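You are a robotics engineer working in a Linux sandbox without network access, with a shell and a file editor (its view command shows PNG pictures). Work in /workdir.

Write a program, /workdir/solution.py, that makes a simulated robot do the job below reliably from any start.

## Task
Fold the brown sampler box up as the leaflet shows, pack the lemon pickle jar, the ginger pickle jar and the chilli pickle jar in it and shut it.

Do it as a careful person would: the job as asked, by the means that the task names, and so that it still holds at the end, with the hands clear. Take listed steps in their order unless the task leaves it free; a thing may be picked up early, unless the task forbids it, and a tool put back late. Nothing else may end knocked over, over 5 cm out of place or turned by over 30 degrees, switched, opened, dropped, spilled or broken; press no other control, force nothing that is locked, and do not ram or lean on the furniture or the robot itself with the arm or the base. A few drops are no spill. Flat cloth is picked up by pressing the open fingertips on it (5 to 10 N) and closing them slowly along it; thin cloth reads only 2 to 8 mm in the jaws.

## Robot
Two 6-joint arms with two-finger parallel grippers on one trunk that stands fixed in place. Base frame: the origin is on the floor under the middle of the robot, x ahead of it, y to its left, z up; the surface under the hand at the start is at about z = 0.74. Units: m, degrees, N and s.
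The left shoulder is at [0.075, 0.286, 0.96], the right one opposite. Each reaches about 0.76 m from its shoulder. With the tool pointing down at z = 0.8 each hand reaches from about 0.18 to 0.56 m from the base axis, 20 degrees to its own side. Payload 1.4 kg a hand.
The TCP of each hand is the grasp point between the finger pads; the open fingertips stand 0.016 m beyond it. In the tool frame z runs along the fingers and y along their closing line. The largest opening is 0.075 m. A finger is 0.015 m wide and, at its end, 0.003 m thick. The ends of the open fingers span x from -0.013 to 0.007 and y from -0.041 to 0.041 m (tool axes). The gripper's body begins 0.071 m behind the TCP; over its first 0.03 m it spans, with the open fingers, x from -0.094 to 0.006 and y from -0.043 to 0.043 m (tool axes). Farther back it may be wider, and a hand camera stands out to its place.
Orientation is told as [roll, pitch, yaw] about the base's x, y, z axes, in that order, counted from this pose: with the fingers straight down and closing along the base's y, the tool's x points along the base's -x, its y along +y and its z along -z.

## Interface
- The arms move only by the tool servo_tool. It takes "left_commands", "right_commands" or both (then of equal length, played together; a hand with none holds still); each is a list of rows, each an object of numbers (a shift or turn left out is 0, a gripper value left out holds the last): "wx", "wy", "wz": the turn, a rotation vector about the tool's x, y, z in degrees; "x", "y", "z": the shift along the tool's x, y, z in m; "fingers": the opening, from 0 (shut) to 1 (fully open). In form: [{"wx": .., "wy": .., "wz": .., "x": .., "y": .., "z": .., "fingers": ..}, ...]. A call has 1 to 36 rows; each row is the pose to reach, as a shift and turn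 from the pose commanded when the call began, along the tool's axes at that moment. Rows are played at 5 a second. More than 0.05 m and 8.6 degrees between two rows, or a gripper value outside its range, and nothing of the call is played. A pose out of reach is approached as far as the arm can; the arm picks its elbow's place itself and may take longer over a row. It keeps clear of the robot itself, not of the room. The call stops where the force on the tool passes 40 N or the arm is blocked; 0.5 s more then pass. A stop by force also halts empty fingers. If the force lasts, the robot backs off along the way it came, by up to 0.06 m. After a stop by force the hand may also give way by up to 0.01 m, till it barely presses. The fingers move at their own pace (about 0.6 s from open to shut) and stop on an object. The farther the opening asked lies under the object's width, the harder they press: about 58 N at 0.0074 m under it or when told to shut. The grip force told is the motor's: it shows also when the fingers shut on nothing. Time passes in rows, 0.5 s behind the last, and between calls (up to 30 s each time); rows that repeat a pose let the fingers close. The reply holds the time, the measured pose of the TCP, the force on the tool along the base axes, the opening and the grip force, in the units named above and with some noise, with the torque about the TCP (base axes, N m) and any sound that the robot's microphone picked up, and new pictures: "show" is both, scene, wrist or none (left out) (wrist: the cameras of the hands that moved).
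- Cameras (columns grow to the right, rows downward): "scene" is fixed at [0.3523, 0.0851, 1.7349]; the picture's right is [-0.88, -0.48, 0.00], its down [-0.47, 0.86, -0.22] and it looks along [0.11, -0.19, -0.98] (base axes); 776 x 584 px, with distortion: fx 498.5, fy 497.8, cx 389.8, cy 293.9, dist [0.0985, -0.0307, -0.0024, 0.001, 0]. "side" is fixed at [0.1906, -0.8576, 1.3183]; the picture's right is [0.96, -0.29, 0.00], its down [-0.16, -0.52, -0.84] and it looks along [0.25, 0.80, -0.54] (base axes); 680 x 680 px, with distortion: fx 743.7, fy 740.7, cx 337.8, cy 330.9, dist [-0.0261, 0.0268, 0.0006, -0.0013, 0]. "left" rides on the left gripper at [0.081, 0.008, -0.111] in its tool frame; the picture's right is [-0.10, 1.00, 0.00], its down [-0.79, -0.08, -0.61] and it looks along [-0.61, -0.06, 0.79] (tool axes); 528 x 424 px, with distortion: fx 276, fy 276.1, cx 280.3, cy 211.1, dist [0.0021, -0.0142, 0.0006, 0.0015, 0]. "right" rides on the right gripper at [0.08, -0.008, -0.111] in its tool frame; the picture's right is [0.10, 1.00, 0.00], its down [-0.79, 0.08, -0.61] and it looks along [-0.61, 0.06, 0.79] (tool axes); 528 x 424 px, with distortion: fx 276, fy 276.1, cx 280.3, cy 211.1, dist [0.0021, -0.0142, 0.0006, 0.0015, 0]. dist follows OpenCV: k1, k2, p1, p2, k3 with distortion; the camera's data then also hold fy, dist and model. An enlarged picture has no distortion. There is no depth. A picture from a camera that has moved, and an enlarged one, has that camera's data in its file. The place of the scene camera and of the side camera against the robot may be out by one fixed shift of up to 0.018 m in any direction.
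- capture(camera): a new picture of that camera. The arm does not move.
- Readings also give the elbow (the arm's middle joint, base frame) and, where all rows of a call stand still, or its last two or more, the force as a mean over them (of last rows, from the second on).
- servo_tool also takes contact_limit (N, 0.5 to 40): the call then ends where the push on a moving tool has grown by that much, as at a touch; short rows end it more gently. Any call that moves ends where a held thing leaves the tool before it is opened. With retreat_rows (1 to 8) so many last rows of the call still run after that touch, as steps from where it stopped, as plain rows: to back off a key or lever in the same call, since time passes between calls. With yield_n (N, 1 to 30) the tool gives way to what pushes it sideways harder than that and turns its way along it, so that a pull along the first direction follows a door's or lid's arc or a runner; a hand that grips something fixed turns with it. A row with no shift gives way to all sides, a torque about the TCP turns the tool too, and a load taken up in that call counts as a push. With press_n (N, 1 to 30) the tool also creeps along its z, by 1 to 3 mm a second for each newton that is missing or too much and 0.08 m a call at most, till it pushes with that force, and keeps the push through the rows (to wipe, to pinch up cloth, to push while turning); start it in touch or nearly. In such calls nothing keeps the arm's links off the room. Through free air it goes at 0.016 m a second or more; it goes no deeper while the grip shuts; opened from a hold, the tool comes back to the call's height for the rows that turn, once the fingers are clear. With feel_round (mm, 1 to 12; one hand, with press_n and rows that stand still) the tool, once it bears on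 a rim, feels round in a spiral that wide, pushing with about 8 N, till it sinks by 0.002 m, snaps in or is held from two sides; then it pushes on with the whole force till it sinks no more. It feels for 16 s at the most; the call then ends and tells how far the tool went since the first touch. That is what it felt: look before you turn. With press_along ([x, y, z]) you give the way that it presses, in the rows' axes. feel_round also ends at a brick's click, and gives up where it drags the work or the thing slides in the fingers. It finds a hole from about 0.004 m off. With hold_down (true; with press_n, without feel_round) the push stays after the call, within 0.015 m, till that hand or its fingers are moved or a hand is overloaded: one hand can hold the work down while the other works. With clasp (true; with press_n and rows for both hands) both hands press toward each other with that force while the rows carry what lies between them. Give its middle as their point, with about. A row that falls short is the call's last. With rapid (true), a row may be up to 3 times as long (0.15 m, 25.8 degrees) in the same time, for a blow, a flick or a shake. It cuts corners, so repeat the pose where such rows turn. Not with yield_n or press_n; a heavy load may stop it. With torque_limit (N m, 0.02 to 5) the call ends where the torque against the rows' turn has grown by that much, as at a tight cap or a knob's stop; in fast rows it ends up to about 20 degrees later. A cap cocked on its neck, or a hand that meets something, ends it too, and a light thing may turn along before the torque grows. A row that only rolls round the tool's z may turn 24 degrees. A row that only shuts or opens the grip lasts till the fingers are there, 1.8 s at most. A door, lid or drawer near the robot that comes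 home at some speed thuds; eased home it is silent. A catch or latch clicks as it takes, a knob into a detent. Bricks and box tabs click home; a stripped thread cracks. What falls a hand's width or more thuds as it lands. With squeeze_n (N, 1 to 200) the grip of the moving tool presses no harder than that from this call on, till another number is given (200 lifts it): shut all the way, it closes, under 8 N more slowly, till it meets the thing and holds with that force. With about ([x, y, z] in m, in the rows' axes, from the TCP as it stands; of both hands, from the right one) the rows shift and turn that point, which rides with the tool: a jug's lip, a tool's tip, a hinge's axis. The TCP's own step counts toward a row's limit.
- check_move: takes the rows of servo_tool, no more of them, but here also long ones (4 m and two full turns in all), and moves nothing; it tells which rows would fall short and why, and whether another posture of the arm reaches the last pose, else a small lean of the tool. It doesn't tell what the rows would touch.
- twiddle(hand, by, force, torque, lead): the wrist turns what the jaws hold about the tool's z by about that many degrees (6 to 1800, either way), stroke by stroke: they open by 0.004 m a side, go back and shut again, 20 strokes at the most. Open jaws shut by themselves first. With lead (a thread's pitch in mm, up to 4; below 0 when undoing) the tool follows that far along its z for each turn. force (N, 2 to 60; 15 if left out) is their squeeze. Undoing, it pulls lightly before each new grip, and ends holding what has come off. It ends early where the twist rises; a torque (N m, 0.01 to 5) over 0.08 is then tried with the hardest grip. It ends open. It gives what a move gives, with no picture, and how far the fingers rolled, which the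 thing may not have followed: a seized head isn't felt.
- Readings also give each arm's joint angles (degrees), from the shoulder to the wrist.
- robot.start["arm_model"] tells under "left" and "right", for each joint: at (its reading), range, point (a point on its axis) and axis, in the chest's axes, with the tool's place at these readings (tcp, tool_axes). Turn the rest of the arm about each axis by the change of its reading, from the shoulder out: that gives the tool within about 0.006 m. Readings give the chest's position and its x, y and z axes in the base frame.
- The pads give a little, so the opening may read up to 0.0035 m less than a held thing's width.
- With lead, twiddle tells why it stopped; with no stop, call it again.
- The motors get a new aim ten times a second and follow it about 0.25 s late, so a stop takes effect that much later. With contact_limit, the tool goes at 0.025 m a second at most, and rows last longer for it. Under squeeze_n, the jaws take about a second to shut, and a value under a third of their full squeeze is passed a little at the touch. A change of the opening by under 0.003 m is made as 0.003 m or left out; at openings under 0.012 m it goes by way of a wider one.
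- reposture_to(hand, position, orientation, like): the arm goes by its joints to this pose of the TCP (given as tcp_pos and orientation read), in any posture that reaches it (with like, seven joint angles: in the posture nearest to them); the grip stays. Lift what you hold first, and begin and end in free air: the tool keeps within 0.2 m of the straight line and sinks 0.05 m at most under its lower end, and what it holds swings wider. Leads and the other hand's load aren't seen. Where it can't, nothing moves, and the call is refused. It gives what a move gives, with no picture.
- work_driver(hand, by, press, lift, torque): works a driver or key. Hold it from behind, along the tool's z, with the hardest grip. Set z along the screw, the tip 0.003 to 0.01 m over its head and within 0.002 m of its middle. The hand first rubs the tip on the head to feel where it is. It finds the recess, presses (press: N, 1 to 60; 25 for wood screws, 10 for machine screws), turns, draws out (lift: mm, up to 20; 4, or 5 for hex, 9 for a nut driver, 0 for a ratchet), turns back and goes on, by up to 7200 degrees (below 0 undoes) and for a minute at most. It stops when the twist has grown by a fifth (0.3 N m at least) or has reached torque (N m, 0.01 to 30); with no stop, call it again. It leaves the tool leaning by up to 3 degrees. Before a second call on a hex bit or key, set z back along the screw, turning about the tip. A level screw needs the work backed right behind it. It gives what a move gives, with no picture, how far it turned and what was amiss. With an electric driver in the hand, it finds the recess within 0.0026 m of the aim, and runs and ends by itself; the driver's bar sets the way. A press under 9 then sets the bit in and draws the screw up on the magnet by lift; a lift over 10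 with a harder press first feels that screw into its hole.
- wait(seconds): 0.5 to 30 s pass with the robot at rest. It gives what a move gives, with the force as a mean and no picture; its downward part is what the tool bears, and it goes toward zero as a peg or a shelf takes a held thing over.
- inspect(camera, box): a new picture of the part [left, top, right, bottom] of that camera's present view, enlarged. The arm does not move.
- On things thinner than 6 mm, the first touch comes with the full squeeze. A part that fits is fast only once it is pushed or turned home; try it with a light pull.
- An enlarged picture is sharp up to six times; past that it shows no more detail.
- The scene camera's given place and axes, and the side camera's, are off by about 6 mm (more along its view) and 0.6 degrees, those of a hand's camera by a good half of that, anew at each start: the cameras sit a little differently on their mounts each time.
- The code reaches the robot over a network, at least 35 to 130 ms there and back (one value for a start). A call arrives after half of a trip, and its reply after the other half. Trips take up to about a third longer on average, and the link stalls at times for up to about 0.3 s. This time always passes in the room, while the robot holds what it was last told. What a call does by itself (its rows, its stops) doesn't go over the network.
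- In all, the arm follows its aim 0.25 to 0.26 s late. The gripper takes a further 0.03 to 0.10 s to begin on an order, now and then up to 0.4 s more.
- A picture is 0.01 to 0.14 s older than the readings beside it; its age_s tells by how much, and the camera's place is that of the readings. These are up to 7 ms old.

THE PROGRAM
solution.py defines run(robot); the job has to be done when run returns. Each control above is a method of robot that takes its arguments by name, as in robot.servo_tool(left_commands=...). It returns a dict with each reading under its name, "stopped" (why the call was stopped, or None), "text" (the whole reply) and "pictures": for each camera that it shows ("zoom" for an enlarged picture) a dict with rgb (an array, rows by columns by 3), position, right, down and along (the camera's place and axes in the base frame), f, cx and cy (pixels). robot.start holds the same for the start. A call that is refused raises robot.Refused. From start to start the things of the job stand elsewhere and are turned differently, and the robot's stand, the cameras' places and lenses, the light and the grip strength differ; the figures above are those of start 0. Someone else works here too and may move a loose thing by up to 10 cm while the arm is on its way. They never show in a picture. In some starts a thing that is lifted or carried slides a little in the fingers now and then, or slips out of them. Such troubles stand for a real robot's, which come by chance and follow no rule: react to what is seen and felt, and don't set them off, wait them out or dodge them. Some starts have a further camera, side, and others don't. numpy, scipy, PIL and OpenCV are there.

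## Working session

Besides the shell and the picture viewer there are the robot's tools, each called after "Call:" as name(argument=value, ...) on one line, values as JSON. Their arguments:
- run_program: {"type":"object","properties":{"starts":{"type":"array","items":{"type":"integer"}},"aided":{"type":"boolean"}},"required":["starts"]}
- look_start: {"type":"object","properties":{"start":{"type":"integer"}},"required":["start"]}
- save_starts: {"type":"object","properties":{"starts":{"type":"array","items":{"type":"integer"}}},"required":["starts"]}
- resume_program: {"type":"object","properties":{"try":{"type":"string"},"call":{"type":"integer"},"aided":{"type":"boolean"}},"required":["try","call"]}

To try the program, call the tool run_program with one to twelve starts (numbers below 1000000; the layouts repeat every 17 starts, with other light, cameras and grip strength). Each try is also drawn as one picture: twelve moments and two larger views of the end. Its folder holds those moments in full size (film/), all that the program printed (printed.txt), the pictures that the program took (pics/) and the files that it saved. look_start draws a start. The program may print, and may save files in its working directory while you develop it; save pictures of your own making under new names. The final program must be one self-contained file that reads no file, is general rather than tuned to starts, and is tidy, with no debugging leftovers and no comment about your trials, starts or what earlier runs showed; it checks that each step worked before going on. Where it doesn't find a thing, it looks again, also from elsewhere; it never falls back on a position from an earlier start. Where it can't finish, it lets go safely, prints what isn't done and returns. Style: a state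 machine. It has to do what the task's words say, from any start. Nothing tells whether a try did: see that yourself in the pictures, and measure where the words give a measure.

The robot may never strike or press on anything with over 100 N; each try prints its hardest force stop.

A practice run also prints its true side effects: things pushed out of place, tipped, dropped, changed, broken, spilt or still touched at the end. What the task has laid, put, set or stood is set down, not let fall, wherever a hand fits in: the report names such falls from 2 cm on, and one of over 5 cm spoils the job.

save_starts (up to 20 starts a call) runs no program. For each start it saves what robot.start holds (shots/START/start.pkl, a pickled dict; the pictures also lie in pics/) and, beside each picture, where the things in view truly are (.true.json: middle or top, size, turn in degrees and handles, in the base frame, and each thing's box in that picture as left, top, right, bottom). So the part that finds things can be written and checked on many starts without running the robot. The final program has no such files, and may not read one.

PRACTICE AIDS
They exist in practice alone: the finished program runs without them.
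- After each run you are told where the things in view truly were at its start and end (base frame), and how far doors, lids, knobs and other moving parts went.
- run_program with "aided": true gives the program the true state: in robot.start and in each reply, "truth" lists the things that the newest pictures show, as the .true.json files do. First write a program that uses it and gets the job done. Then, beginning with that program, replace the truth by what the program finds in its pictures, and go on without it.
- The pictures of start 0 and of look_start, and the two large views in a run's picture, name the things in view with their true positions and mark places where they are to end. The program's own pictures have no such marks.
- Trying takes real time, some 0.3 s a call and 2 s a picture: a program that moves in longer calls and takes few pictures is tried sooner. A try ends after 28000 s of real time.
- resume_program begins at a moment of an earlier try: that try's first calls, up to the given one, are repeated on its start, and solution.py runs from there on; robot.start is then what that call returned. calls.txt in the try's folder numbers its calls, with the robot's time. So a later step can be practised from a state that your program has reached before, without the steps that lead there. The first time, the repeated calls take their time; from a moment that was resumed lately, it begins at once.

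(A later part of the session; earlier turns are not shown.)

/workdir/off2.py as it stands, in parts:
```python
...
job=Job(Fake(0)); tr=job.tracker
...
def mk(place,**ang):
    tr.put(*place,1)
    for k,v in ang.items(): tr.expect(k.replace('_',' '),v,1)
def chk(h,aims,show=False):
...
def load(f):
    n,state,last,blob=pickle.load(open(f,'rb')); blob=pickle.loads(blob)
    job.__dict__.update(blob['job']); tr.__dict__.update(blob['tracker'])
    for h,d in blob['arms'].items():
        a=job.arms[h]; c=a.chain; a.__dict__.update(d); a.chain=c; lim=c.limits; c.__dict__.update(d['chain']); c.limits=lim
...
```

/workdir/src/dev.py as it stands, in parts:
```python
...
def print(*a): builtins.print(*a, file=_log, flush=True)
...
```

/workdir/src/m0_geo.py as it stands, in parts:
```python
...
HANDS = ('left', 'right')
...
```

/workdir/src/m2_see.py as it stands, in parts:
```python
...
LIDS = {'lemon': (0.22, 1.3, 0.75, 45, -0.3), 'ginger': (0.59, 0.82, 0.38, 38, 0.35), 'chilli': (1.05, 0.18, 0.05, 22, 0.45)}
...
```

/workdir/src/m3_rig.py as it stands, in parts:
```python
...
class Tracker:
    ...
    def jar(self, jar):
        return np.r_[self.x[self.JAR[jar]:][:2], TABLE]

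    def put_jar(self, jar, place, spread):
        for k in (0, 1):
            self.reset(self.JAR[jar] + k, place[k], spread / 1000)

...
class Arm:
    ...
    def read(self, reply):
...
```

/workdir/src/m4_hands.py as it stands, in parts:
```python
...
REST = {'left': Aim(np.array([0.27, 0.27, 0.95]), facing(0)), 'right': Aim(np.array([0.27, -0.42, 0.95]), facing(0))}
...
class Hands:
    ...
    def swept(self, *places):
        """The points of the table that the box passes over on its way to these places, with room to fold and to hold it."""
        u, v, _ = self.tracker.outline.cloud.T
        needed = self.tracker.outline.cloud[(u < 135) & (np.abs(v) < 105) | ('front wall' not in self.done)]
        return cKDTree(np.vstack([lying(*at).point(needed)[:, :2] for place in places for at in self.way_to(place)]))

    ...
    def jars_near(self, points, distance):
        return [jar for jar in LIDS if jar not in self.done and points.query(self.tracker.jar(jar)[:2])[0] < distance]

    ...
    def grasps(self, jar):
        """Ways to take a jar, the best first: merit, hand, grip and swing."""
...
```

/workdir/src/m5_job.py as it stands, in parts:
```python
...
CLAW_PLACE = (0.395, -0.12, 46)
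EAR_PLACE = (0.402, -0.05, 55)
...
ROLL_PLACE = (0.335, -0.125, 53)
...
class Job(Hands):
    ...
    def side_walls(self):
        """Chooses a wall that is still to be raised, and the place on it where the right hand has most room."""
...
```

```bash
cd /workdir && sed -n 1,330p src/m5_job.py
```

```text
# ---------------------------------------------------------------- the job

# Where the box is worked on (x, y, heading), so that both arms reach the part in hand.
CLAW_PLACE = (0.395, -0.12, 46)
EAR_PLACE = (0.402, -0.05, 55)
FRONT_EAR_PLACE = (0.385, -0.04, 55)
ROLL_PLACE = (0.335, -0.125, 53)
TIP_PLACE = (0.41, -0.03, 48)
LID_PLACE = (0.415, -0.03, 60)
WING_PLACE = (0.418, -0.02, 51)
SHUT_PLACE = (0.396, -0.028, 75)

# The steps of the job in their order: the state that begins each, and what it gets done.
STEPS = (('side_walls', ('far wall', 'near wall')), ('back_ears', ('near back ear', 'far back ear')),
         ('front_ears', ('near front ear', 'far front ear')), ('roll_front', ('front wall',)), ('back_wall', ('back wall',)),
         ('crease_lid', ('lid crease',)), ('wings', ('near wing', 'far wing')), ('flap', ('flap',)), ('pack', tuple(LIDS)),
         ('lower_lid', ('flap in the tray',)), ('press_lid', ('shut lid',)))

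# The least angles at which the creases have to stay for the later steps.
LEAST = {'near back ear': 84, 'far back ear': 84, 'near front ear': 62, 'far front ear': 70, 'near wing': 86, 'far wing': 86, 'flap': 52}

TABLE_EDGE = 0.3
POCKETS = ((-30, -42, 3), (26, -12, 3), (-30, 16, 3))


class Job(Hands):
    """The state machine: each state does one step, checks it and names the next state."""

    def survey(self):
        self.rest_both()
        self.search(np.arange(-180, 180, 5))
        self.see_jars('scene')
        for hand, views in (('right', ((40, 0, 35), (20, 20, -35))), ('left', ((60, 20, 35), (90, 30, -35)))):
            for u, v, lean in views:
                tip = self.tracker.box.point((u, v, 130))
                tip[:2] = np.clip(tip[:2], (0.34, -0.07), (0.42, 0.05))
                R = facing(self.arms[hand].radial(tip), 15) @ rot([1, 0, 0], lean * 0.6) @ rot(UP, lean)
                self.travel(hand, Aim(tip, R, 75))
                self.see_jars(hand)
            self.rest(hand)
        return self.clear_table

    def clear_table(self):
        """Moves those jars aside that stand where the box is going to be worked on."""
        places = (SHUT_PLACE,) if 'flap' in self.done else (TIP_PLACE, LID_PLACE, WING_PLACE, SHUT_PLACE) if 'front wall' in self.done \
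            else (CLAW_PLACE, EAR_PLACE, ROLL_PLACE)
        if loose := [jar for jar in LIDS if jar not in self.done]:
            self.find_jars(loose)
            swept = self.swept(*places)
            if in_the_way := self.jars_near(swept, 0.031):
                for jar in sorted(in_the_way, key=lambda jar: -self.tracker.jar(jar)[:2].sum()):
                    self.shift_jar(jar, swept)
                self.rest_both()
                return self.clear_table
        return self.next_step()

    def next_step(self):
        return next(getattr(self, state) for state, parts in STEPS if not self.done.issuperset(parts))

    # ---- side walls

    def side_walls(self):
        """Chooses a wall that is still to be raised, and the place on it where the right hand has most room."""
        todo = [s for s in (-1, 1) if SIDES[s] + ' wall' not in self.done]
        if not todo:
            return self.next_step()
        if todo == [1]:
            self.place_tray(CLAW_PLACE)
        planner, options = self.planner('right', 74), []
        for top, u, s in itertools.product((145, 135), (0, -25, 25, -50, 50), todo):
            crease, lean = self.side(s, u), min(top, 138) if s > 0 else top
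            aims = [crease.finger(np.array([-14, 0, z]), 87, 74) for z in (45, 0)] + [self.clawing(crease, np.zeros(3), lean + 3, 45, 27)]
            x, y, _ = crease.point((60, 0, 0))
            room = min(25, planner.rate(aims, ignore=('table', 'card')), (x - y - TABLE_EDGE) * 707)
            options.append((room - (145 - top) + self.tracker.angle(SIDES[s] + ' wall'), s, u, lean))
        room, *self.hook = max(options, key=lambda option: option[0])
        if room < 0 and len(todo) == 2 or room < -30 and todo == [-1]:
            return self.pull_blank
        require(room > -30, 'the side wall is out of reach')
        return self.claw_wall

    def pull_blank(self):
        """Draws the flat blank closer, with both fingertips on the table behind its far edge or its front edge."""
        def behind(pitch, gap, z, newtons=0):
            tip = self.tracker.box.point(np.add(edge, np.multiply(outward, gap)) + UP * z)
            return Aim(tip, facing(bearing(self.tracker.box.axes @ outward), pitch), 75, -UP * newtons)

        offset = self.tracker.box.local(lying(*EAR_PLACE).origin)
        edge, outward = min((((-72, -131, 0), (0, -1, 0)), ((192.6, 0, 0), (1, 0, 0))), key=lambda option: offset @ option[1])
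        stroke = np.clip(-offset @ outward, 30, 130)
        ways = [(hand, pitch) for pitch in (10, 20, 30, 40) for hand in ('right', 'left') if self.planner(hand, 75).rate(
            [behind(pitch, 24, 60), behind(pitch, 24, 0), behind(pitch, -stroke, 0)], ignore=('table', 'card', 'leaflet', 'arm')) > 3]
        require(ways, 'the blank is out of reach')
        hand, pitch = ways[0]
        self.approach(hand, lambda: behind(pitch, 18, 60), 'scene')
        self.go(hand, [behind(pitch, 18, z) for z in (25, 12, 6, 2)] + [behind(pitch, 18, 1, 4)] * 2)
        level = self.tracker.box.local(self.arms[hand].pose.tip)[2]
        self.go(hand, [behind(pitch, gap, level, 3) for gap in steps(18, 6 - stroke, 6)] + [behind(pitch, 10 - stroke, z) for z in (level, 15, 70)])
        self.tracker.put(*self.tracker.box.point(np.multiply(outward, -stroke))[:2], self.tracker.heading, 12)
        self.locate('scene', hand)
        self.rest(hand)
        return self.clear_table

    @staticmethod
    def clawing(crease, tip, lean, gap, newtons):
        """The jaws shut on a wall's width, the inner finger pressed into the crease; less so, once the wall has risen."""
        k = ramp(lean, 105, 140)
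        return crease.finger(tip, lean, gap, gap - 8, force=-way(90 + 14 * k) * newtons * (1 - 0.2 * k))

    def over_wall(self, x, z, gap, newtons=0, pitch=0):
        """The jaws upright across the chosen side wall, told by the inner fingertip."""
        return self.side(*self.hook[:2]).finger(np.array([x, 0, z]), 86.5, gap, pitch=pitch, force=-UP * newtons)._replace(at=None)

    def claw_wall(self):
        """One finger stands in the crease, the other hooks the wall's edge, and the hand leans inward.
        The wall keeps half of that bend, so that it takes a few strokes."""
        def inner_tip():
            return crease.local(arm.pose.tip) - way(86.5 - 90) * arm.width / 2

        (s, u, top), arm = self.hook, self.arms['right']
        wall = SIDES[s] + ' wall'
        self.approach('right', lambda: self.over_wall(-14, 45, 73.5, pitch=8), *(['scene'] if self.tracker.angle(wall) < 15 else []))
        crease, angle = self.side(s, u), self.tracker.angle(wall)
        if angle > 36:
            return self.pinch_wall
        self.go('right', [self.over_wall(-14, z, 73.5, pitch=z / 6) for z in (25, 12, 6, 3)] + [self.over_wall(-14, 2, 73.5, n) for n in (5, 10, 10)])
        level = inner_tip()[2]
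        newtons, span = 27 - 5 * ramp(angle, 5, 25) - self.failures['claw_wall'], 49.5 * cs(angle)[0]
        self.go('right', [self.over_wall(-10, level, 61.5, 12)] + [self.over_wall(-3, level, 49.5, n) for n in (12, 12, newtons, newtons)])
        self.tracker.loosen(2, **{wall: 15})
        self.go('right', [Aim(opening=gap) for gap in steps(49.5, span - 10, 3.5) + [span - 10] for _ in range(3)], squeeze_n=24)
        width, tip = arm.width, inner_tip()
        self.go('right', [self.clawing(crease, tip, lean, width, newtons) for lean in [88.5] + steps(88.5, top, 6) + [top] * 2])
        self.go('right', [crease.finger(tip, top, 57.5, force=-UP * 10)] * 2 + [crease.finger(tip + UP * 5, top, 59.5)]
                + [crease.finger(tip + (-9, 0, 8), lean, 68) for lean in steps(top, 86.5)] + [self.over_wall(-14, 45, 73.5, pitch=8)], squeeze_n=200)
        self.measure(wall, (angle / 2 + 28, angle, 72), 'right')
        return self.claw_wall

    def pinch_wall(self):
        """The jaws rise with the edge of the steep wall while they close, which turns it upright between them."""
        wall = SIDES[self.hook[0]] + ' wall'
        self.go('right', [self.over_wall(*at, pitch=16) for at in ((-14, 20, 73.5), (-14, 7, 73.5), (-8, 6, 55))])
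        self.go('right', [self.over_wall(*at, pitch=16) for at in ((-5, 6, 45), (-4, 12, 34), (-3, 16, 24), (-3, 18, 15), (-3, 18, 8))], pace=0.15)
        self.pinch('right', self.side(*self.hook[:2]).astride(88, 0, 16, 16), 1, 4.5, f'the {wall}')
        self.tracker.expect(wall, 86, 3)
        self.tracker.loosen(4)
        self.locate('right')
        self.carry('right', CLAW_PLACE if self.hook[0] < 0 and 'near wall' not in self.done else EAR_PLACE)
        return self.bend_wall

    def bend_wall(self):
        """Bends the pinched wall far enough inward that it stays up."""
        def astride(angle, opening, radius=16):
            return crease.astride(angle, opening, radius, 16)

        s = self.hook[0]
        wall, crease = SIDES[s] + ' wall', self.side(s, self.tracker.box.local(self.arms['right'].pose.tip)[0])
        self.go('right', [astride(angle, 0) for angle in steps(88, 145)])
        self.rig.wait(15)
        require(self.arms['right'].width > 1, f'the {wall} slipped out of the jaws')
        self.go('right', [astride(angle, 0) for angle in steps(145, 82)] + [astride(82, 30, radius) for radius in (17, 25, 85)])
        self.tracker.loosen(4)
        require(self.measure(wall, (76, 45), 'right', 'scene') > 60, f'the {wall} does not stay up')
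        self.done.add(wall)
        return self.side_walls

    # ---- ears

    def back_ears(self):
        self.place_tray(EAR_PLACE)
        self.hold_down('left', 165, 20, 25)
        for s in SIDES:
            self.fold_ear('right', f'{SIDES[s]} back ear', lambda: self.back_ear_aims(s))
        self.lift_off('left')
        return self.front_ears

    def place_tray(self, place):
        """Brings the tray back to its place, should it have slid away."""
        if self.misplaced(place, 11):
            self.take_far_wall()
            self.carry('right', place)
            self.let_go('right')

    def front_ears(self):
        self.rest('left')
        self.take_far_wall()
        self.carry('right', FRONT_EAR_PLACE)
        self.press_far_wall(84, 12)
        self.fold_ear('left', 'near front ear', self.near_front_ear_aims)
        self.fold_ear('left', 'far front ear', self.far_front_ear_aims)
        self.press_far_wall(84, 0)
        return self.roll_front

    def fold_ear(self, hand, ear, aims):
        if ear not in self.done:
            self.approach(hand, lambda: aims()[0])
            self.go(hand, aims())
            self.tracker.loosen(2, **{ear.split()[0] + ' wall': 6})
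            require(self.measure(ear, (90, 75, 45, 10), *HANDS, 'scene') > LEAST[ear], f'the {ear} does not stay in')
            self.done.add(ear)

    def at_ear(self, s, end, along, inside, height=26, gap=0, lean=86, pitch=0, yaw=0, push=(0, 0)):
        """The inner fingertip, told from the hinge of an ear at the back (end -1) or the front (end 1)."""
        wall, crease, beyond = self.tracker.angle(SIDES[s] + ' wall'), self.side(s, end * 83.2), ALONG * -end
        inward, (c, n) = way(wall + 90), cs(pitch)
        tip = way(wall) * height + inward * inside + beyond * along
        aim = crease.aim(tip, -way(lean) * c - ALONG * n, rot(np.cross(beyond, inward), yaw) @ ALONG, gap, beyond * push[0] + inward * push[1], tip)
        return aim._replace(tip=aim.tip + aim.R[:, 1] * np.sign(aim.R[:, 1] @ crease.axes[:, 0]) * gap / 2000)

    def back_ear_aims(self, s):
        """One finger sweeps the ear round and squeezes it against the side wall, which the other finger backs.
        The hand leans away from the ear at first, so that it pushes low down and does not tip the wall over."""
        def sweep(angle, height=26):
            c, n = cs(angle)
            return self.at_ear(s, -1, 45 * c + 12 * ramp(angle, 50, 100), np.interp(angle, (70, 150), (45, 40)) * n - 5 * c, height,
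                               np.interp(angle, (20, 75, 100, 150), (0, 58, 57, 36)), np.interp(angle, (-20, 15, 30, 80), (82, 67, 67, 86)),
                               np.interp(angle, (20, 80), (10 - 10 * s, 28)), np.interp(angle, (10, 45, 60, 100), (22, 48, 48, 0)), np.array([-n, c]) * 2.5 * ramp(angle, 0, 60))

        def astride(along, inside, gap, pitch=28, height=24):
            return self.at_ear(s, -1, along, inside, height, gap, pitch=pitch)

        return [sweep(-20, 75), sweep(-20, 45)] + [sweep(angle) for angle in [-20] + steps(-20, 150, 10)] \
            + [astride(-30, 20, 32), astride(-41, 12, 24)] + [astride(-41, 4.5, 6)._replace(opening=0)] * 5 \
            + [astride(-41, 14, 26)] * 2 + [astride(-41, 14, 26, 25, 55), astride(-35, 14, 26, 15, 80)]

    def near_front_ear_aims(self):
        def sweep(angle, height=26):
            c, n = cs(angle)
            inside = 43 * n - 5 * c
            return self.at_ear(1, 1, 44 * c + 8 * ramp(angle, 0, 70), inside, height, max(0, inside + 12), np.interp(angle, (30, 110), (60, 86)),
                               10 - 6 * ramp(angle, 0, 70), 0, np.array([-n, c]) * 2.5 * ramp(angle, 0, 60))

        return [sweep(-20, 75), sweep(-20, 45)] + [sweep(angle) for angle in [-20] + steps(-20, 140, 10) + [140] * 4] \
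            + [self.at_ear(1, 1, -27, 30, height, 42, pitch=pitch) for height, pitch in ((26, 4), (50, 8), (75, 14))]

    def far_front_ear_aims(self):
        """The shut fingers draw the ear in and press it against its wall, which the other hand holds."""
        def sweep(angle, height=28):
            c, n = cs(angle)
            crease = self.front(-84 + 46 * n - 14 * max(c, 0) + 9 * ramp(angle, 100, 150))
            return crease.jaws((46 * c - 3.3, 0, height), 75, 0, np.interp(angle, (0, 90, 140), (32, 26, 33)), np.array([-n, c, 0]) * 3 * ramp(angle, 0, 60))

        return [sweep(-15, 80), sweep(-15, 50)] + [sweep(angle) for angle in [-15] + steps(-15, 165, 10) + [165] * 4 + steps(165, 115)] + [sweep(115, 85)]

    # ---- front wall

    def get_under_front(self):
        """Sets the near wall upright; then the right hand lifts the tray so that the left fingers get under the front wall."""
        def beside(angle, up=0):
            return self.side(1, 45).jaws(way(angle) * 38 + way(angle - 90) * 5 + UP * up, np.interp(angle, (40, 86), (72, 83)), 0)

        def low(u, z):
            return self.front(25).jaws((u - 86.5, 0, z - HALF), 47, 0, 18)

        self.approach('left', lambda: beside(40, 45))
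        self.go('left', [beside(40)] + [beside(angle) for angle in steps(40, 96) + [96] * 3 + steps(96, 55, 3)] + [beside(40), beside(40, 45)])
        self.tracker.expect('near wall', 73, 4)
        self.approach('left', lambda: low(205, 70))
        grip = self.arms['right'].pose
        self.go('right', [raised(grip, 26)._replace(R=rot(self.tracker.box.axes[:, 1], -6) @ grip.R)], pace=0.25)
        self.go('left', [low(212, 40), low(210, 11), low(168, 9)])
        self.go('right', [raised(grip, 12)], pace=0.3)

    def roll_front(self):
        """One left finger raises the front wall and rolls the inner wall over the ears; the other backs the front wall.
        The inner wall is rocked on the way, which lets an ear that it has caught creep back into its place."""
        def behind(front, roll, closing=0):
            """The inner finger behind the inner wall, with the front wall at one angle and the roll at another."""
            radius = 23 + 10 * max(ramp(front, 55, 90), ramp(roll, 22, 60)) + 8 * ramp(roll, 130, 155)
            tip = way(front) * 49.1 + way(front + roll / 2) * 6.9 + way(front + roll) * radius + way(front + roll - 90) * 3
            lean, gap = np.interp(closing, (90, 135, 158), (60, 85, 91)), np.interp(closing, (90, 135, 158), (60, 41, 28))
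            return self.front(25).finger(tip, lean - 13 * ramp(roll, 22, 10), gap * ramp(roll, 22, 72), pitch=16)

        self.take_far_wall()
        self.carry('right', ROLL_PLACE)
        front, roll = self.tracker.angle('front'), min(90, self.tracker.angle('top') + self.tracker.angle('inner'))
        if front < 20:
            self.get_under_front()
            front, roll = 5, 10
        else:
            entry = behind(front - 8, roll - 12)
            self.travel('left', withdrawn(entry, 60))
            self.go('left', [entry])
        self.press_far_wall(76, 15)
        self.go('left', [behind(a, max(roll, 10 + a * 0.13)) for a in steps(front, 90, 7)])
        self.press_far_wall(88, 15)
        self.go('left', [behind(90, a) for a in steps(max(roll, 22), 90) + [100, 112, 112, 100, 88, 88] * 4])
        self.go('left', [behind(90, a, a) for a in steps(84, 152, 6)])
        for _ in range(3):
            if self.arms['left'].width > 10.8:
                self.go('left', [behind(90, 158, 158)] * 3 + [self.on_roll(25, z, opening, 16, lean) for z, opening, lean in ((10, 18, 90), (11, 10, 88))]
                        + [self.on_roll(25, 12, 0, 16, 87)] * 4)
        require(7.5 < self.arms['left'].width < 11.5, 'the front wall does not roll shut')
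        self.pinching.add('left')
        for name, angle in (('front', 90), ('top', 64), ('inner', 116), ('near wall', 89), ('far wall', 89), ('near front ear', 90), ('far front ear', 90)):
            self.tracker.expect(name, angle, 2)
        self.locate('left')
        self.go('left', [self.on_roll(25, 20, 13, 16)] * 2 + [self.on_roll(42, 20, 13, 35)])
        for newtons in (8, 8, 12, 18):
            for squeeze in (200, newtons):
                self.go('left', [self.on_roll(42, 20, 0, 35)] * 5, squeeze_n=squeeze)
            if self.arms['left'].width < 9.6 and self.arms['left'].grip < newtons + 6:
                break
        self.press_far_wall(88, 0)
        self.let_go('right')
        return self.lock_front

    def on_top(self, u, v, z, newtons=0, lean=(0, 0.1)):
        return self.tracker.box.aim((u, v, z), (*lean, -1), (-1, 0, 0), 0, -UP * newtons)

    def lock_front(self):
        """The left hand keeps the roll together while the right fingertips press its tabs into the slots."""
        def on_top(z, newtons=0):
            return self.on_top(81.5, -48, z, newtons)

        self.approach('right', lambda: on_top(85))
        self.rig.heard = ''
        self.go('right', [on_top(z) for z in (66, 60, 56)] + [on_top(53, n) for n in (4, 8, 12)])
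        for newtons in (18, 23, 27, 29, 31, 31, 33, 33):
            if 'click' not in self.rig.heard:
                self.go('right', [on_top(52, newtons - 2), on_top(52, newtons)])
                self.rig.wait(2)
        self.go('right', [on_top(55), on_top(100)])
        require('click' in self.rig.heard, 'the tabs did not click into their slots')
        self.done.add('front wall')
        for name, angle in (('front', 89.5), ('top', 77), ('inner', 102), ('near wall', 89), ('far wall', 89), ('near front ear', 90), ('far front ear', 90)):
            self.tracker.lock(name, angle)
        self.rest('right')
        self.let_go('left')
        return self.back_wall
```

```bash
cd /workdir && sed -n 331,600p src/m5_job.py; cat src/m6_run.py
```

```text
    # ---- back wall, wings and flap

    def prepare_tipping(self):
        """Sets up the function that tips the tray, which the left hand holds, about a line across it: it gives the
        tray's frame and the hand's aim. The tray slides on the table meanwhile, so that the hand stays within reach."""
        box, aim_for = self.tracker.box, self.grip_on_box('left')

        def tipped(angle, hinge):
            c, s = cs(angle)
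            axes, edge = box.axes @ rot(ALONG, -angle), box.point((hinge + (83 - hinge) * (1 - c) + 30 * s, 0, 0))
            tray = Frame(edge - axes[:, 0] * hinge / 1000, axes)
            return tray, aim_for(tray)._replace(at=edge - box.axes[:, 0] * 0.049)
        self.tipped = tipped

    def level_tray(self):
        """Lays the tray flat again, if the left hand holds it tipped."""
        if self.tipped:
            tipped, self.tipped = self.tipped, None
            tray, flat = tipped(0, 0)
            angle = -rotvec(self.arms['left'].pose.R @ flat.R.T) @ tray.axes[:, 1] / RAD
            if abs(angle) > 4:
                self.go('left', [tipped(a, 88 if angle < 0 else -86.5)[1] for a in steps(angle, 0, 5)])

    def back_wall(self):
        """Tips the tray up onto its back wall, which lies on the table."""
        self.take_front_wall()
        self.carry('left', TIP_PLACE)
        self.prepare_tipping()
        course = [(a, 6 * ramp(a, 0, 25)) for a in steps(0, 89, 5) + [89] * 6] + [(a, 2 * ramp(a, 40, 89)) for a in steps(89, 0, 6)]
        self.go('left', [self.tipped(angle, -86.5)[1]._replace(force=-UP * newtons) for angle, newtons in course])
        self.level_tray()
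        require(self.arms['left'].width > 7, 'the box slipped out of the jaws')
        self.tracker.loosen(4)
        require(self.measure('back', (35, 18, 0), 'scene', 'left') > 6, 'the back wall does not stay bent')
        self.done.add('back wall')
        return self.crease_lid

    def on_flap(self, lid, v, lean, opening, out=0):
        """The jaws astride the flap of a lid in this frame, leaning at an angle to the table."""
        slope = math.degrees(math.atan2(-lid.axes[2, 0], lid.axes[2, 2]))
        return withdrawn(lid.crease((-298.4, v, 0), (-1, 0, 0), ALONG).astride(lean - slope, opening, 18, 25), out)

    def crease_lid(self):
        """The left hand offers the flap to the right one, which bends the lid over while it keeps the back wall down."""
        def offered(opening, out=0):
            return self.on_flap(self.tracker.panel('lid'), -20, self.slope() + self.tracker.angle('flap') + 25 + out / 4, opening, out)

        self.take_front_wall()
        self.carry('left', LID_PLACE)
        self.prepare_tipping()
        tipped, flat = self.tipped, self.tracker.box
        self.go('left', [tipped(angle, 88)[1] for angle in steps(0, -25, 5)])
        try:
            self.tracker.box = tipped(-25, 88)[0]
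            self.tracker.loosen(3, back=8, lid=4)
            self.approach('right', lambda: offered(70, 45), 'scene')
            self.go('right', [offered(70), offered(40), offered(12)])
            self.pinch('right', offered(0), 1, 4.5, 'the flap')
        finally:
            self.tracker.box = flat
        start = -25, self.tracker.angle('back'), self.tracker.angle('lid')
        course = [*np.linspace(start, (0, 15, 70), 7), *np.linspace((0, 15, 70), (15, 0, 114), 7), *[(15, 0, 114)] * 6,
                  *np.linspace((15, 0, 114), (0, 32, 56), 7)]
        ways = {'left': [], 'right': []}
        for angle, back, lid in course:
            tray, aim = tipped(angle, 88 if angle < 0 else -135.4)
            ways['left'].append(aim)
            ways['right'].append(self.on_flap(self.tracker.panel('lid', tray, back=back, lid=lid), -20, back + lid - angle, 0))
        self.rig.move(ways)
        last = ways['right'][-1]._replace(opening=30)
        self.go('right', [last] * 2 + [withdrawn(last, 45)])
        self.level_tray()
        self.tracker.expect('back', 28, 12)
        self.tracker.loosen(3, flap=4)
        require(self.measure('lid', (58, 35, 5), 'scene', 'right', 'left') > 30, 'the lid does not stay bent')
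        self.done.add('lid crease')
        return self.wings

    def lid(self, slope=None):
        """The frame of the lid as it stands, or as it would stand if it were pushed to this slope."""
        back, lid = self.tracker.angle('back'), self.tracker.angle('lid')
        change = 0 if slope is None else slope - back - lid
        return self.tracker.panel('lid', back=back + 0.25 * change, lid=lid + 0.75 * change)

    def wings(self):
        self.take_front_wall()
        self.carry('left', WING_PLACE)
        for s in SIDES:
            wing = SIDES[s] + ' wing'
            if self.tracker.angle(wing) < 50:
                self.bend_wing(s)
            for _ in range(3):
                if wing not in self.done:
                    self.squeeze_wing(s)
            require(wing in self.done, f'the {wing} does not stay in')
        return self.flap

    def bend_wing(self, s):
        wing = SIDES[s] + ' wing'

        def on_wing(angle, opening, slope=70, out=0):
            tip = self.lid(slope).crease((-257, s * 77, 0), (0, s, 0), (-1, 0, 0)).point(way(angle) * 20)
            crease = self.lid(70).crease((-257, s * 77, 0), (0, s, 0), (-1, 0, 0))
            return withdrawn(crease.aim(np.zeros(3), -ALONG, -way(angle), opening)._replace(tip=tip), out)

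        self.tracker.loosen(1, back=2, lid=4)
        self.approach('right', lambda: on_wing(self.tracker.angle(wing), 60, self.slope(), 70), 'scene')
        angle, slope = self.tracker.angle(wing), self.slope()
        self.go('right', [on_wing(angle, 60, slope)] + [on_wing(angle, 60 - 45 * k, slope + (70 - slope) * k) for k in (0.3, 0.6, 1)])
        self.pinch('right', on_wing(angle, 0), 1, 4.5, f'the {wing}')
        self.go('right', [on_wing(a, 0) for a in steps(angle, 138) + [138] * 2 + steps(138, 75)] + [on_wing(75, 16)] * 2 + [on_wing(75, 25, out=70)])
        self.tracker.expect(wing, 72, 8)
        self.tracker.loosen(2, back=5, lid=7)
        self.locate('scene', 'right')
        require(self.tracker.angle(wing) > 50, f'the {wing} does not stay bent')

    def squeeze_wing(self, s):
        """One finger stays behind the lid while the other sweeps the wing over and squeezes it flat against the lid."""
        wing = SIDES[s] + ' wing'

        def astride(v, inner, outer, newtons=0, out=0):
            aim = self.lid(min(self.slope(), 78)).aim((0, 0, 0), (1, 0, 0), (0, -s, 0), inner - outer, (0, -s * newtons, 0))
            return aim._replace(tip=self.lid().point((-253 - out, s * v, (inner + outer) / 2)))

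        self.approach('right', lambda: astride(112, 33, -20, out=80))
        self.go('right', [astride(112, 33, -20)])
        self.go('right', [astride(*step) for step in ((90, 33, -20, 1), (78, 33, -16, 3), (66, 30, -12, 3.5), (56, 26, -8, 3.5),
                                                     (50, 19, -5, 3), (45, 13, -3, 2), (40, 11, -3, 2))], pace=0.25)
        self.go('right', [astride(40, 4.5, -1.5)._replace(opening=0)] * 8)
        flat = 2 < self.arms['right'].width < 9
        self.go('right', [astride(56, 15, -10), astride(80, 30, -15), astride(104, 30, -15), astride(104, 30, -15, out=90)])
        self.tracker.expect(wing, 91 if flat else 80, 4)
        self.tracker.loosen(2, back=3, lid=5)
        self.locate('scene', 'right')
        if flat and self.tracker.angle(wing) > LEAST[wing]:
            self.done.add(wing)

    def flap(self):
        def on_flap(slope, lean, opening, out=0):
            return self.on_flap(self.lid(slope), 25, lean, opening, out)

        def standing(opening, out=0):
            return on_flap(self.slope(), self.slope() + self.tracker.angle('flap') - 8, opening, out)

        self.take_front_wall()
        self.rest('right')
        self.carry('left', SHUT_PLACE)
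        if 'flap' not in self.done:
            self.approach('right', lambda: standing(70, 55))
            self.go('right', [standing(70), standing(40), standing(12)])
            lean = 68 + self.tracker.angle('flap')
            self.pinch('right', on_flap(68, lean, 0), 1, 4.5, 'the flap')
            self.go('right', [on_flap(*at, 0) for at in np.vstack([np.linspace((68, lean), (22, 160), 12), np.linspace((22, 160), (54, 123), 6)])]
                    + [on_flap(54, 123, 20)] * 2 + [on_flap(54, 123, 30, 60)])
            self.tracker.loosen(2, back=5, lid=9)
            self.rest('right')
            require(self.measure('flap', (68, 30, 0), 'scene', 'left') > LEAST['flap'], 'the flap does not stay bent')
            self.done.add('flap')
        self.let_go('left')
        return self.pack

    # ---- jars and lid

    def packed(self, jar):
        return np.abs(self.tracker.box.local(self.tracker.jar(jar))[:2]).max() < 68

    def place_box(self):
        """Brings the box back to where it is packed and shut, should it have been moved."""
        self.rest_both()
        self.locate('scene')
        if self.misplaced(SHUT_PLACE, 18):
            self.take_front_wall()
            self.carry('left', SHUT_PLACE)
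            self.let_go('left')
            self.rest('left')

    def pack(self):
        """Packs the jar that is easiest to reach, or brings one closer."""
        self.place_box()
        self.find_jars([jar for jar in LIDS if jar not in self.done])
        outside = [jar for jar in LIDS if not self.packed(jar)]
        self.stowed = {jar: self.tracker.box.local(self.tracker.jar(jar)) for jar in LIDS if jar not in outside}
        self.done = self.done - set(LIDS) | set(self.stowed)
        if not outside:
            return self.lower_lid
        pocket = max(POCKETS, key=lambda pocket: min([50] + [np.linalg.norm(other - pocket) for other in self.stowed.values()]))
        target = self.tracker.box.point(pocket), self.tracker.heading - 90
        moves = [(move.grip, jar, move) for jar in outside if (move := self.plan_move(jar, [target]))]
        if not moves:
            self.shift_jar(max(outside, key=lambda jar: self.grasps(jar)[:1]), self.swept(SHUT_PLACE))
        elif self.pick(*(chosen := min(moves)[1:])):
            self.set_down(*chosen, pocket)
        return self.pack

    def at_back(self, u, z, lean=16, newtons=0, pitch=8):
        """The right hand behind the box, wide open, told by its lower fingertip."""
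        crease = self.tracker.box.crease((-86.5, 0, HALF), (-1, 0, 0), ALONG)
        return crease.finger(np.array([-86.5 - u, 0, z - HALF]), lean, -75, pitch=pitch, force=unit([-1, 0, -0.3]) * newtons)

    def at_front(self, u, z, lean=50, gap=0, force=None):
        """The left hand before the box, told by its upper fingertip."""
        return self.front().finger(np.array([u - 86.5, 0, z - HALF]), lean, gap, pitch=22, force=force)

    def lower_lid(self):
        """One right finger raises the back wall and the other brings the lid down, until the wings are in the tray.
        The left fingers keep the box from sliding away."""
        self.approach('left', lambda: self.at_front(125, 80))
        self.go('left', [self.at_front(115, 44), self.at_front(87, 44)], pace=0.5)
        self.tracker.loosen(1)
        low = ramp(self.slope(), 72, 46)
        self.approach('right', lambda: self.at_back(-210 - 80 * low, 25 + 15 * low, 26 + 9 * low, 0, 8 + 7 * low))
        self.go('right', [self.at_back(-210, 25, 26), self.at_back(-180, 11, 19)]
                + [self.at_back(u, z) for u, z in ((-160, 11), (-140, 11), (-122, 11), (-119, 19), (-116, 27))])
        push = ((-112, 31, 2), (-108, 33, 3), (-104, 34, 4), (-100, 34, 5), (-96, 34, 6), (-92, 34, 7), (-88, 34, 7), (-88, 34, 7))
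        self.rig.move({'left': [self.at_front(87, 44, force=np.array([-n, 0, 0])) for _, _, n in push],
                       'right': [self.at_back(u, z, 16, n) for u, z, n in push]})
        self.go('right', [self.at_back(-88, 34, lean, 6) for lean in steps(16, 56, 5)])
        self.go('left', [self.at_front(u, 44) for u in (92, 100, 125)] + [self.at_front(135, 60)])
        self.tracker.loosen(6, flap=4)
        self.locate('left', 'scene', guesses=[dict(back=86, lid=70), dict(back=70, lid=65)])
        require(self.slope() > 148 and min(self.tracker.angle(SIDES[s] + ' wing') for s in SIDES) > 75, 'the wings did not go in')
        return self.tuck_flap

    def tuck_flap(self):
        """The left hand straddles the lid's front edge: one finger holds the flap in while the other presses the lid down."""
        def astride(gape, flap, clear=0, lower=None):
            edge = (-86.5, 0, HALF) + way(180 - back) * 48.9 + way(gape) * 163
            upper = edge - way(gape) * 22 + way(gape + 90) * (HALF + clear)
            u, _, z = upper - (lower or edge + way(gape - flap) * 21 + way(gape - flap + 90) * (HALF + clear))
            return self.at_front(upper[0], upper[2], math.degrees(math.atan2(-u, z)), math.hypot(u, z))

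        back, gape, flap = self.tracker.angle('back'), 180 - self.slope(), self.tracker.angle('flap')
        self.go('left', [self.at_front(135, 90), withdrawn(astride(gape, flap, 12), 45), astride(gape, flap, 12), astride(gape, flap, 3)]
                + [astride(*angles) for angles in np.linspace((gape, flap), (20, 118), 8)] + [astride(angle, 118) for angle in (20, 18, 16, 14, 12, 12)])
        self.go('left', [astride(gape, 90, 0, (u, 0, z)) for gape, u, z in ((11.5, 76, 67), (11, 86, 70), (10, 100, 69), (8, 110, 62), (5, 112, 54), (2, 112, 46), (0, 112, 41))])
        self.rig.move({'left': [astride(10, 90, 0, (112, 0, 68)), self.at_front(115, 120, 60, 60)],
                       'right': [withdrawn(self.arms['right'].pose, millimetres) for millimetres in (20, 80)]})
        self.tracker.loosen(6)
        self.look_at_lid()
        require(self.slope() > 168, 'the flap did not go in')
        self.done.add('flap in the tray')
        return self.press_lid

    def look_at_lid(self):
        self.locate('left', 'scene', spread=3, guesses=[dict(back=back, lid=lid, flap=flap) for back, lid, flap in (
            (87, 93, 88), (87, 85, 90), (86, 74, 72), (65, 62, 70), (45, 55, 70))])

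    def press_lid(self):
        """Presses the lid and the front wall's top home."""
        def on_top(u, z, newtons=0):
            return self.on_top(u, 0, z, newtons, (0.3, -0.15))

        self.rest('left')
        self.approach('right', lambda: on_top(62, 110))
        for u, newtons in ((60, 10), (81, 22)):
            self.go('right', [on_top(u, z) for z in (80, 70, 62, 57)] + [on_top(u, 54, newtons * k) for k in (0.3, 0.6) + (1,) * 10] + [on_top(u, 80)])
        self.rest('right')
        return self.inspect

    def inspect(self):
        self.travel('left', self.at_front(115, 120, 60, 60))
        self.tracker.loosen(3)
        self.look_at_lid()
        require(self.slope() > 175, 'the lid does not stay shut')
        self.done.add('shut lid')
        self.rest('left')
        return None
    # ---- the machine

    def free_hand(self, hand):
        """Lets go of whatever the hand holds, without dropping it, and draws the hand back."""
        arm = self.arms[hand]
        if arm.grip > 8 and 38 < arm.width < 45 and arm.pose.tip[2] > TABLE + 0.02:
            with contextlib.suppress(Trouble):
                self.go(hand, [raised(arm.pose, 11 - (arm.pose.tip[2] - TABLE) * 1000)], contact_limit=12)
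        pose = arm.pose._replace(opening=min(arm.width + 14, 75) if arm.width > 1 else 0)
        if not self.resting(hand):
            for aims in ([pose] * 3, [withdrawn(pose, 30)], [raised(withdrawn(pose, 30), 50)]):
                with contextlib.suppress(Trouble):
                    self.go(hand, aims, squeeze_n=200)
        self.pinching.discard(hand)

    def free_hands(self):
        self.free_hand('right')
        with contextlib.suppress(Trouble):
            self.level_tray()
        self.free_hand('left')
        for hand in ('right', 'left', 'right'):
            with contextlib.suppress(Trouble):
                self.rest(hand)

    def recover(self):
        """With the hands clear, looks at how things stand, and strikes off what has come undone."""
        self.free_hands()
        if not self.found:
            return self.survey
        tracker = self.tracker
        tracker.loosen(10, **{name: 10 for name in NAMES[1:] if tracker.angle(name) > 10})
        if self.done.issuperset(LIDS):
            self.travel('left', self.at_front(115, 120, 60, 60))
            self.look_at_lid()
            self.done.discard('flap in the tray')
            if self.slope() > 168:
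                self.done.add('flap in the tray')
                return self.press_lid
        else:
            self.look_round()
        self.done -= {name for name, least in LEAST.items() if tracker.angle(name) < least - 8 and ('ear' not in name or tracker.angle('front') < 20)}
        return self.clear_table

    def look_round(self):
        """Finds the box again, with the fixed camera and with each hand above it, and sees whether a fold has come undone."""
        guesses = [{}] + [{name: angle} for name in self.done - self.tracker.locked if 'ear' in name.split() for angle in (90, 55, 10)]
        if 'front wall' not in self.done and 'far front ear' in self.done:
            guesses += [dict(front=a, top=b / 2, inner=b / 2) for a, b in ((2, 2), (25, 15), (48, 50), (50, 95), (88, 95), (88, 170))]
        self.locate('scene', guesses=guesses)
        for hand in HANDS:
            tip = self.tracker.box.point((40, 0, 160))
            tip[:2] = np.clip(tip[:2], (0.34, -0.07), (0.42, 0.05))
            with contextlib.suppress(Trouble):
                self.travel(hand, Aim(tip, facing(self.arms[hand].radial(tip), 15), 75))
            self.locate(hand, 'scene', guesses=guesses)
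            self.rest(hand)

    def work(self, state):
        """Runs the states. After a step that went wrong it recovers and goes on with the first step that is not done."""
        visits = collections.Counter()
        while state and max(self.failures.values(), default=0) < 5:
            visits[state.__name__] += 1
            try:
                require(visits[state.__name__] < 25, 'no headway')
                state = state()
            except Trouble as trouble:
                print(f'{state.__name__}: {trouble}')
                self.failures[state.__name__] += 1
                state = self.recover
        if state:
            self.free_hands()
            print('Not done:', ', '.join(part + ' jar' * (part in LIDS) for _, parts in STEPS for part in parts if part not in self.done))
        else:
            print('The box is folded, packed and shut.')


def run(robot):
    job = Job(robot)
    job.work(job.survey)
```

```bash
cd /workdir && cat > t45.py <<'E'
exec(open('off2.py').read())
lay=pickle.load(open('lay.pkl','rb'))
for i in range(17):
    L=lay[i]; mk(L['box']); jars=L['jars']
    J=list(jars.items()) if isinstance(jars,dict) else list(zip(LIDS,jars))
    job.found=set(LIDS)
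    for (k,p),n in zip(J,LIDS): tr.put_jar(n,np.array(p),1)
    job.depth=max([0.70]+[tr.jar(j)[:2].sum()+.035 for j in LIDS])
    job.done=set()
    g=[(job.grasps(j)[:1] or [None])[0] for j in LIDS]
    way=job.jars_near(job.swept(CLAW_PLACE,EAR_PLACE,ROLL_PLACE),0.031)
    job.found=set(LIDS)-set(way)
    nxt=job.side_walls().__name__
    print(i,np.round(L['box'],2).tolist(),nxt,job.hook,way,[None if x is None else (round(x[0]),x[1][0],x[2][0],x[3]) for x in g])
for h in HANDS: print(h,chk(h,[REST[h]]))
E
python3 t45.py
```

```text
Traceback (most recent call last):
  File "/workdir/t45.py", line 13, in <module>
    nxt=job.side_walls().__name__
        ~~~~~~~~~~~~~~^^
  File "<string>", line 1475, in side_walls
  File "<string>", line 119, in finger
TypeError: 'list' object is not callable
```

```bash
cd /workdir && cat src/dev.py; cat br.py
```

```text
# ================================================================ development harness
import builtins, pickle, glob, os, time as _time, traceback, inspect as _ins
np.set_printoptions(precision=0, suppress=True, linewidth=200)
_log, _trace = open('log.txt', 'w'), open('trace.txt', 'w')
def print(*a): builtins.print(*a, file=_log, flush=True)
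TRUE = {'front wall': 'front', 'wall top': 'top', 'inner wall': 'inner', 'back wall': 'back', 'lid': 'lid', 'lid flap': 'flap'}
for _a, _b in (('left', 'far'), ('right', 'near')):
    TRUE.update({_a + ' side': _b + ' wall', _a + ' front ear': _b + ' front ear', _a + ' back ear': _b + ' back ear', _a + ' lid wing': _b + ' wing'})
def short(n): return ''.join(w[0] for w in n.split()[:-1]).upper() + n.split()[-1][:3 if ' ' not in n else 2]
class Proxy:
    def __init__(s, robot): s.robot, s.start, s.n, s.last, s.truth, s.Refused = robot, robot.start, 0, robot.start, {}, robot.Refused
    def __getattr__(s, name):
        def call(**k):
            r = getattr(s.robot, name)(**k); s.n += 1
            if 'time' in r: s.last = r
            if name in ('capture', 'inspect') and 'truth' in r: s.truth = {t['name']: t for t in r['truth']}
            odd = [l for l in r['text'].split('\n') if not l.startswith(('left_', 'right_', 'chest', 'time', 'head pan', 'left joints', 'right joints', 'stops so far'))]
            if name != 'servo_tool': odd = [l for l in odd if 'heard' in l or 'stopped' in l]
            if odd: print('   !', where(), ' | '.join(odd).replace('out of reach, approached as far as the arm can', 'OOR').replace('; the commanded pose is now the measured one', '').replace(' (the readings are from after the stop)', '')[:200])
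            return r
        return call
def where():
    f = _ins.currentframe(); out = []
    while f:
        if hasattr(Job, f.f_code.co_name) and f.f_code.co_name not in ('go', 'look', 'locate', 'work', 'see_jars', 'explain', 'measure', 'look_at_lid'): out.append('%s:%d' % (f.f_code.co_name, f.f_lineno))
        f = f.f_back
    return out[0].split(':')[0] + '<' + out[1] if len(out) > 1 and hasattr(Hands, out[0].split(':')[0]) else out[0] if out else ''
class D: troubles = 0; job = None; k = 0; state = ''; quiet = False
def overlay(view, fit, text):
    tr, p = D.job.tracker, view.picture; im = p.rgb[:, :, ::-1].copy(); eye = tr.eye(view)
    panel, flat = tr.outline.visible(tr.x[6:20], tr.box.local(eye.origin))[:2]; Rs, ts = unfold(tr.x[6:20])
    X = eye.local(tr.box.point(np.einsum('nij,nj->ni', Rs[panel], flat) + ts[panel])) / 1000
    for uv in np.clip(p.pixels(X[X[:, 2] > .03]), -99, 9999): cv2.circle(im, (int(uv[0] * 4), int(uv[1] * 4)), 4, (0, 255, 0) if fit else (0, 0, 255), -1, cv2.LINE_AA, 2)
    im = cv2.resize(im, (528, int(im.shape[0] * 528 / im.shape[1])), interpolation=cv2.INTER_AREA)[:424]
    cv2.putText(im, text, (3, 36), 0, .6, (0, 255, 255), 1, cv2.LINE_AA); cv2.imwrite('a%03d.png' % D.k, im); D.k += 1
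def compare():
    tr, T = D.job.tracker, D.job.rig.robot.truth; out = ''
    for n, m in TRUE.items():
        t = T.get('brown sampler box ' + n)
        if t and (abs(t['now'] - D.seen.get(m, (0, 0))[0]) > 2 or abs(tr.angle(m) - t['now'] - D.seen.get(m, (0, 0))[1]) > 2.5):
            out += ' %s=%.0f%+.0f' % (short(m), t['now'], tr.angle(m) - t['now']); D.seen[m] = t['now'], tr.angle(m) - t['now']
    b = T.get('brown sampler box')
    if b:
        e = np.r_[(tr.x[:2] - b['centre'][:2]) * 1000, tr.heading - b['yaw'] + 90]; at = np.r_[np.array(b['centre'][:2]) * 1000, b['yaw'] - 90, b['tilt']]
        if np.abs(at - D.seen.get('at', 0)).max() > 2.5: out += ' box(%.0f %.0f %.0f t%.0f)' % tuple(at); D.seen['at'] = at
        if np.abs(e - D.seen.get('e', 0)).max() > 2: out += ' err(%.0f %.0f %.1f)' % tuple(e); D.seen['e'] = e
    return out
D.seen = {}; Tracker.SOURCE['side'] = slice(20, 26)
_observe, _move = Tracker.observe, Rig.move
def observe(tr, view):
    fit = _observe(tr, view); text = where()
    if text.startswith('search') or D.quiet: return fit
    s = 'NONE' if fit is None else 's%.2f z%.0f' % (np.average(fit['support'], weights=fit['weight']), fit['surprise']); c = compare()
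    if c or fit is None or fit['surprise'] > 20 or D.state in WATCH: print('  a%d %s %s %s%s' % (D.k, view.camera[0].upper(), text, s, c))
    overlay(view, fit, text); return fit
def move(rig, ways, *a, **k):
    try: _move(rig, ways, *a, **k)
    finally:
        B = rig.tracker.box
        for h in ways:
            arm = rig.arms[h]
            builtins.print('%d %s %s tip%s F%s |%.0f| w%.1f g%.0f' % (rig.robot.n, where(), h[0], B.local(arm.pose.tip), arm.force @ B.axes, np.linalg.norm(arm.force), arm.width, arm.grip), file=_trace, flush=True)
        if D.state in WATCH and not where().startswith('travel'):
            B = rig.tracker.box
            for h in ways:
                arm = rig.arms[h]; extra = ''
                if WATCH[D.state]:
                    cam = WATCH[D.state] if WATCH[D.state] != 'hand' else h; extra = 'a%d' % D.k
                    x, P, post = rig.tracker.x.copy(), rig.tracker.P.copy(), dict(rig.tracker.posture)
                    overlay(rig.view(cam, None if cam == 'side' else B.point((-40, 0, 30)), .2), None, where()); extra += compare()
                    rig.tracker.x, rig.tracker.P, rig.tracker.posture = x, P, post
                print('    %s %s tip%s F%s w%.1f g%.0f %s' % (where(), h[0], B.local(arm.pose.tip), arm.force @ B.axes, arm.width, arm.grip, extra))
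_locate, _explain = Hands.locate, Hands.explain
def explain(job, views, slide, *a):
    r = _explain(job, views, slide, *a); D.tried.append('%d:%.1f/%.2f' % (slide, *r[:2])); return r
def locate(job, *cameras, guesses=({},), **k):
    tr = job.tracker; views = {c: job.view(c) for c in cameras}; crease = list(guesses[0])
    job.view, D.quiet, D.tried, ok = (lambda c: views.get(c) or Hands.view(job, c)), True, [], None
    try: _locate(job, *cameras, guesses=guesses, **k); ok = True
    finally:
        D.quiet = False; job.__dict__.pop('view', 0); c = compare(); text = where()
        if c or len(D.tried) > 1 or crease or D.state in WATCH:
            print('  a%d %s %s %s%s%s' % (D.k, ''.join(c[0].upper() for c in cameras), text, ' '.join(D.tried), ''.join(' [%s %.0f]' % (short(n), tr.angle(n)) for n in crease), c))
        for v in views.values(): overlay(v, ok, text)
D.tried = []
Tracker.observe, Rig.move, Hands.locate, Hands.explain = observe, move, locate, explain
def run(robot):
    proxy = Proxy(robot)
    if robot.start['time'] > .5:
        num = os.getcwd().split('start')[-1]; best = None
        for f in sorted(glob.glob('/workdir/runs/*_start%s/snap*.pkl' % num)):
            n, state, last, blob = pickle.load(open(f, 'rb'))
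            d = abs(last['time'] - robot.start['time']) * .002 + sum(np.linalg.norm(np.array(last[h + '_tcp_pos']) - robot.start[h + '_tcp_pos']) for h in HANDS)
            if state != 'exp' and (best is None or d <= best[0]): best = d, f, n, state, blob
        print('resumed', round(best[0], 4), best[1]); proxy.n, state = best[2:4]
        job = Job.__new__(Job); job.rig = Rig.__new__(Rig); job.tracker = Tracker(); blob = pickle.loads(best[4])
        job.tipped = None; job.stowed = {}; job.failures = collections.Counter(); job.__dict__.update(blob['job']); job.tracker.__dict__.update(blob['tracker']); job.rig.__dict__.update(blob['rig'])
        job.rig.robot, job.rig.tracker = proxy, job.tracker; job.arms = job.rig.arms = {}
        for h, d in blob['arms'].items():
            arm = job.arms[h] = Arm.__new__(Arm); arm.__dict__.update(d); arm.tracker = job.tracker
            arm.chain = Chain.__new__(Chain); arm.chain.__dict__.update(d['chain'])
            if not hasattr(arm, 'joints'): arm.read(robot.start); arm.stopped = True; arm.chain.limits = arm.chain.limits + np.array([1, -1]) * RAD; arm.chain.limits[2, 0] = Chain.ELBOW * RAD
        state = FROM or {'shut': 'lower_lid'}.get(state, state)
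    else: job, state = Job(proxy), 'survey'
    D.job = job
    def wrapped(name):
        method = getattr(job, name)
        def state():
            D.state = name
            blob = dict(job={k: v for k, v in job.__dict__.items() if k not in ('rig', 'tracker', 'arms') and not callable(v)},
                        tracker={k: v for k, v in job.tracker.__dict__.items() if k != 'outline'},
                        rig={k: v for k, v in job.rig.__dict__.items() if k not in ('robot', 'tracker', 'arms')},
                        arms={h: {k: (v.__dict__ if k == 'chain' else v) for k, v in a.__dict__.items() if k != 'tracker'} for h, a in job.arms.items()})
            pickle.dump((proxy.n, name, {k: v for k, v in proxy.last.items() if k != 'pictures'}, pickle.dumps(blob)), open('snap%03d.pkl' % proxy.n, 'wb'))
            print('== %s call %d t%.0f cpu%.0f' % (name, proxy.n, proxy.last['time'], _time.process_time()))
            if name == STOP: raise SystemExit
            try: return method()
            except Trouble as t:
                tb = [f for f in traceback.extract_tb(t.__traceback__) if hasattr(Job, f.name)]
                print('TROUBLE', t, [(f.name, f.lineno) for f in tb])
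                post = dict(job.tracker.posture), job.tracker.state
                for cam in ('scene', 'left', 'right'): overlay(job.rig.view(cam, job.tracker.box.point((0, 0, 30)), .3), None, 'TROUBLE')
                job.tracker.posture, job.tracker.state = post; print('  a%d-%d %s' % (D.k - 3, D.k - 1, compare())); D.troubles += 1
                if D.troubles > RECOVER * 3: raise SystemExit
                raise
        state.__name__ = name
        return state
    for name in STATES: setattr(job, name, wrapped(name))
    try: job.work(getattr(job, state))
    except SystemExit: pass
    except Exception: print(traceback.format_exc()[-900:])
    print('END call %d t%.0f cpu%.0f' % (proxy.n, proxy.last['time'], _time.process_time()))
STATES = 'survey clear_table pull_blank side_walls claw_wall pinch_wall bend_wall back_ears front_ears roll_front lock_front back_wall crease_lid wings flap pack lower_lid tuck_flap press_lid inspect recover'.split()
WATCH, STOP, FROM, RECOVER = {}, None, None, True
import sys,glob,re,time
n=sys.argv[1] if len(sys.argv)>1 else sorted(glob.glob('/workdir/runs/*'))[-1].split('/')[-1][:3]; ctx=int(sys.argv[2]) if len(sys.argv)>2 else 2
AB=dict(survey='su',clear_table='ct',side_walls='',pull_blank='PULL',claw_wall='c',pinch_wall='p',bend_wall='b',back_ears='be',front_ears='fe',roll_front='ro',lock_front='lo',back_wall='bw',crease_lid='cl',wings='wi',flap='fl',pack='pa',lower_lid='ll',tuck_flap='tf',press_lid='pl',inspect='in',recover='REC')
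for d in sorted(glob.glob('/workdir/runs/%s_*'%n)):
    try: L=open(d+'/log.txt').read().split('\n')
    except OSError: print(d,'no log'); continue
    st=int(d.split('start')[1]); S=[]
    for l in L:
        m=re.match(r'== (\w+) call (\d+)',l)
        if m and AB.get(m[1],m[1]): S.append(AB.get(m[1],m[1])+(m[2] if m[1] not in('claw_wall','pinch_wall') else ''))
    print('##',d.split('/')[-1],'L%d'%(st%17),' '.join(S),[l for l in L if l.startswith('END')])
    show=set()
    for i,l in enumerate(L):
        if l.startswith('TROUBLE'): show|=set(range(i-ctx,i+2))
        if l.startswith(('   !','Trace','The box','Not done',' File','  File')) and 'heard: click' not in l or 'Error' in l: show.add(i)
    for i in sorted(show):
        if 0<=i<len(L) and not L[i].startswith('=='): print(L[i][:210])
print(time.strftime('%H:%M'))
```

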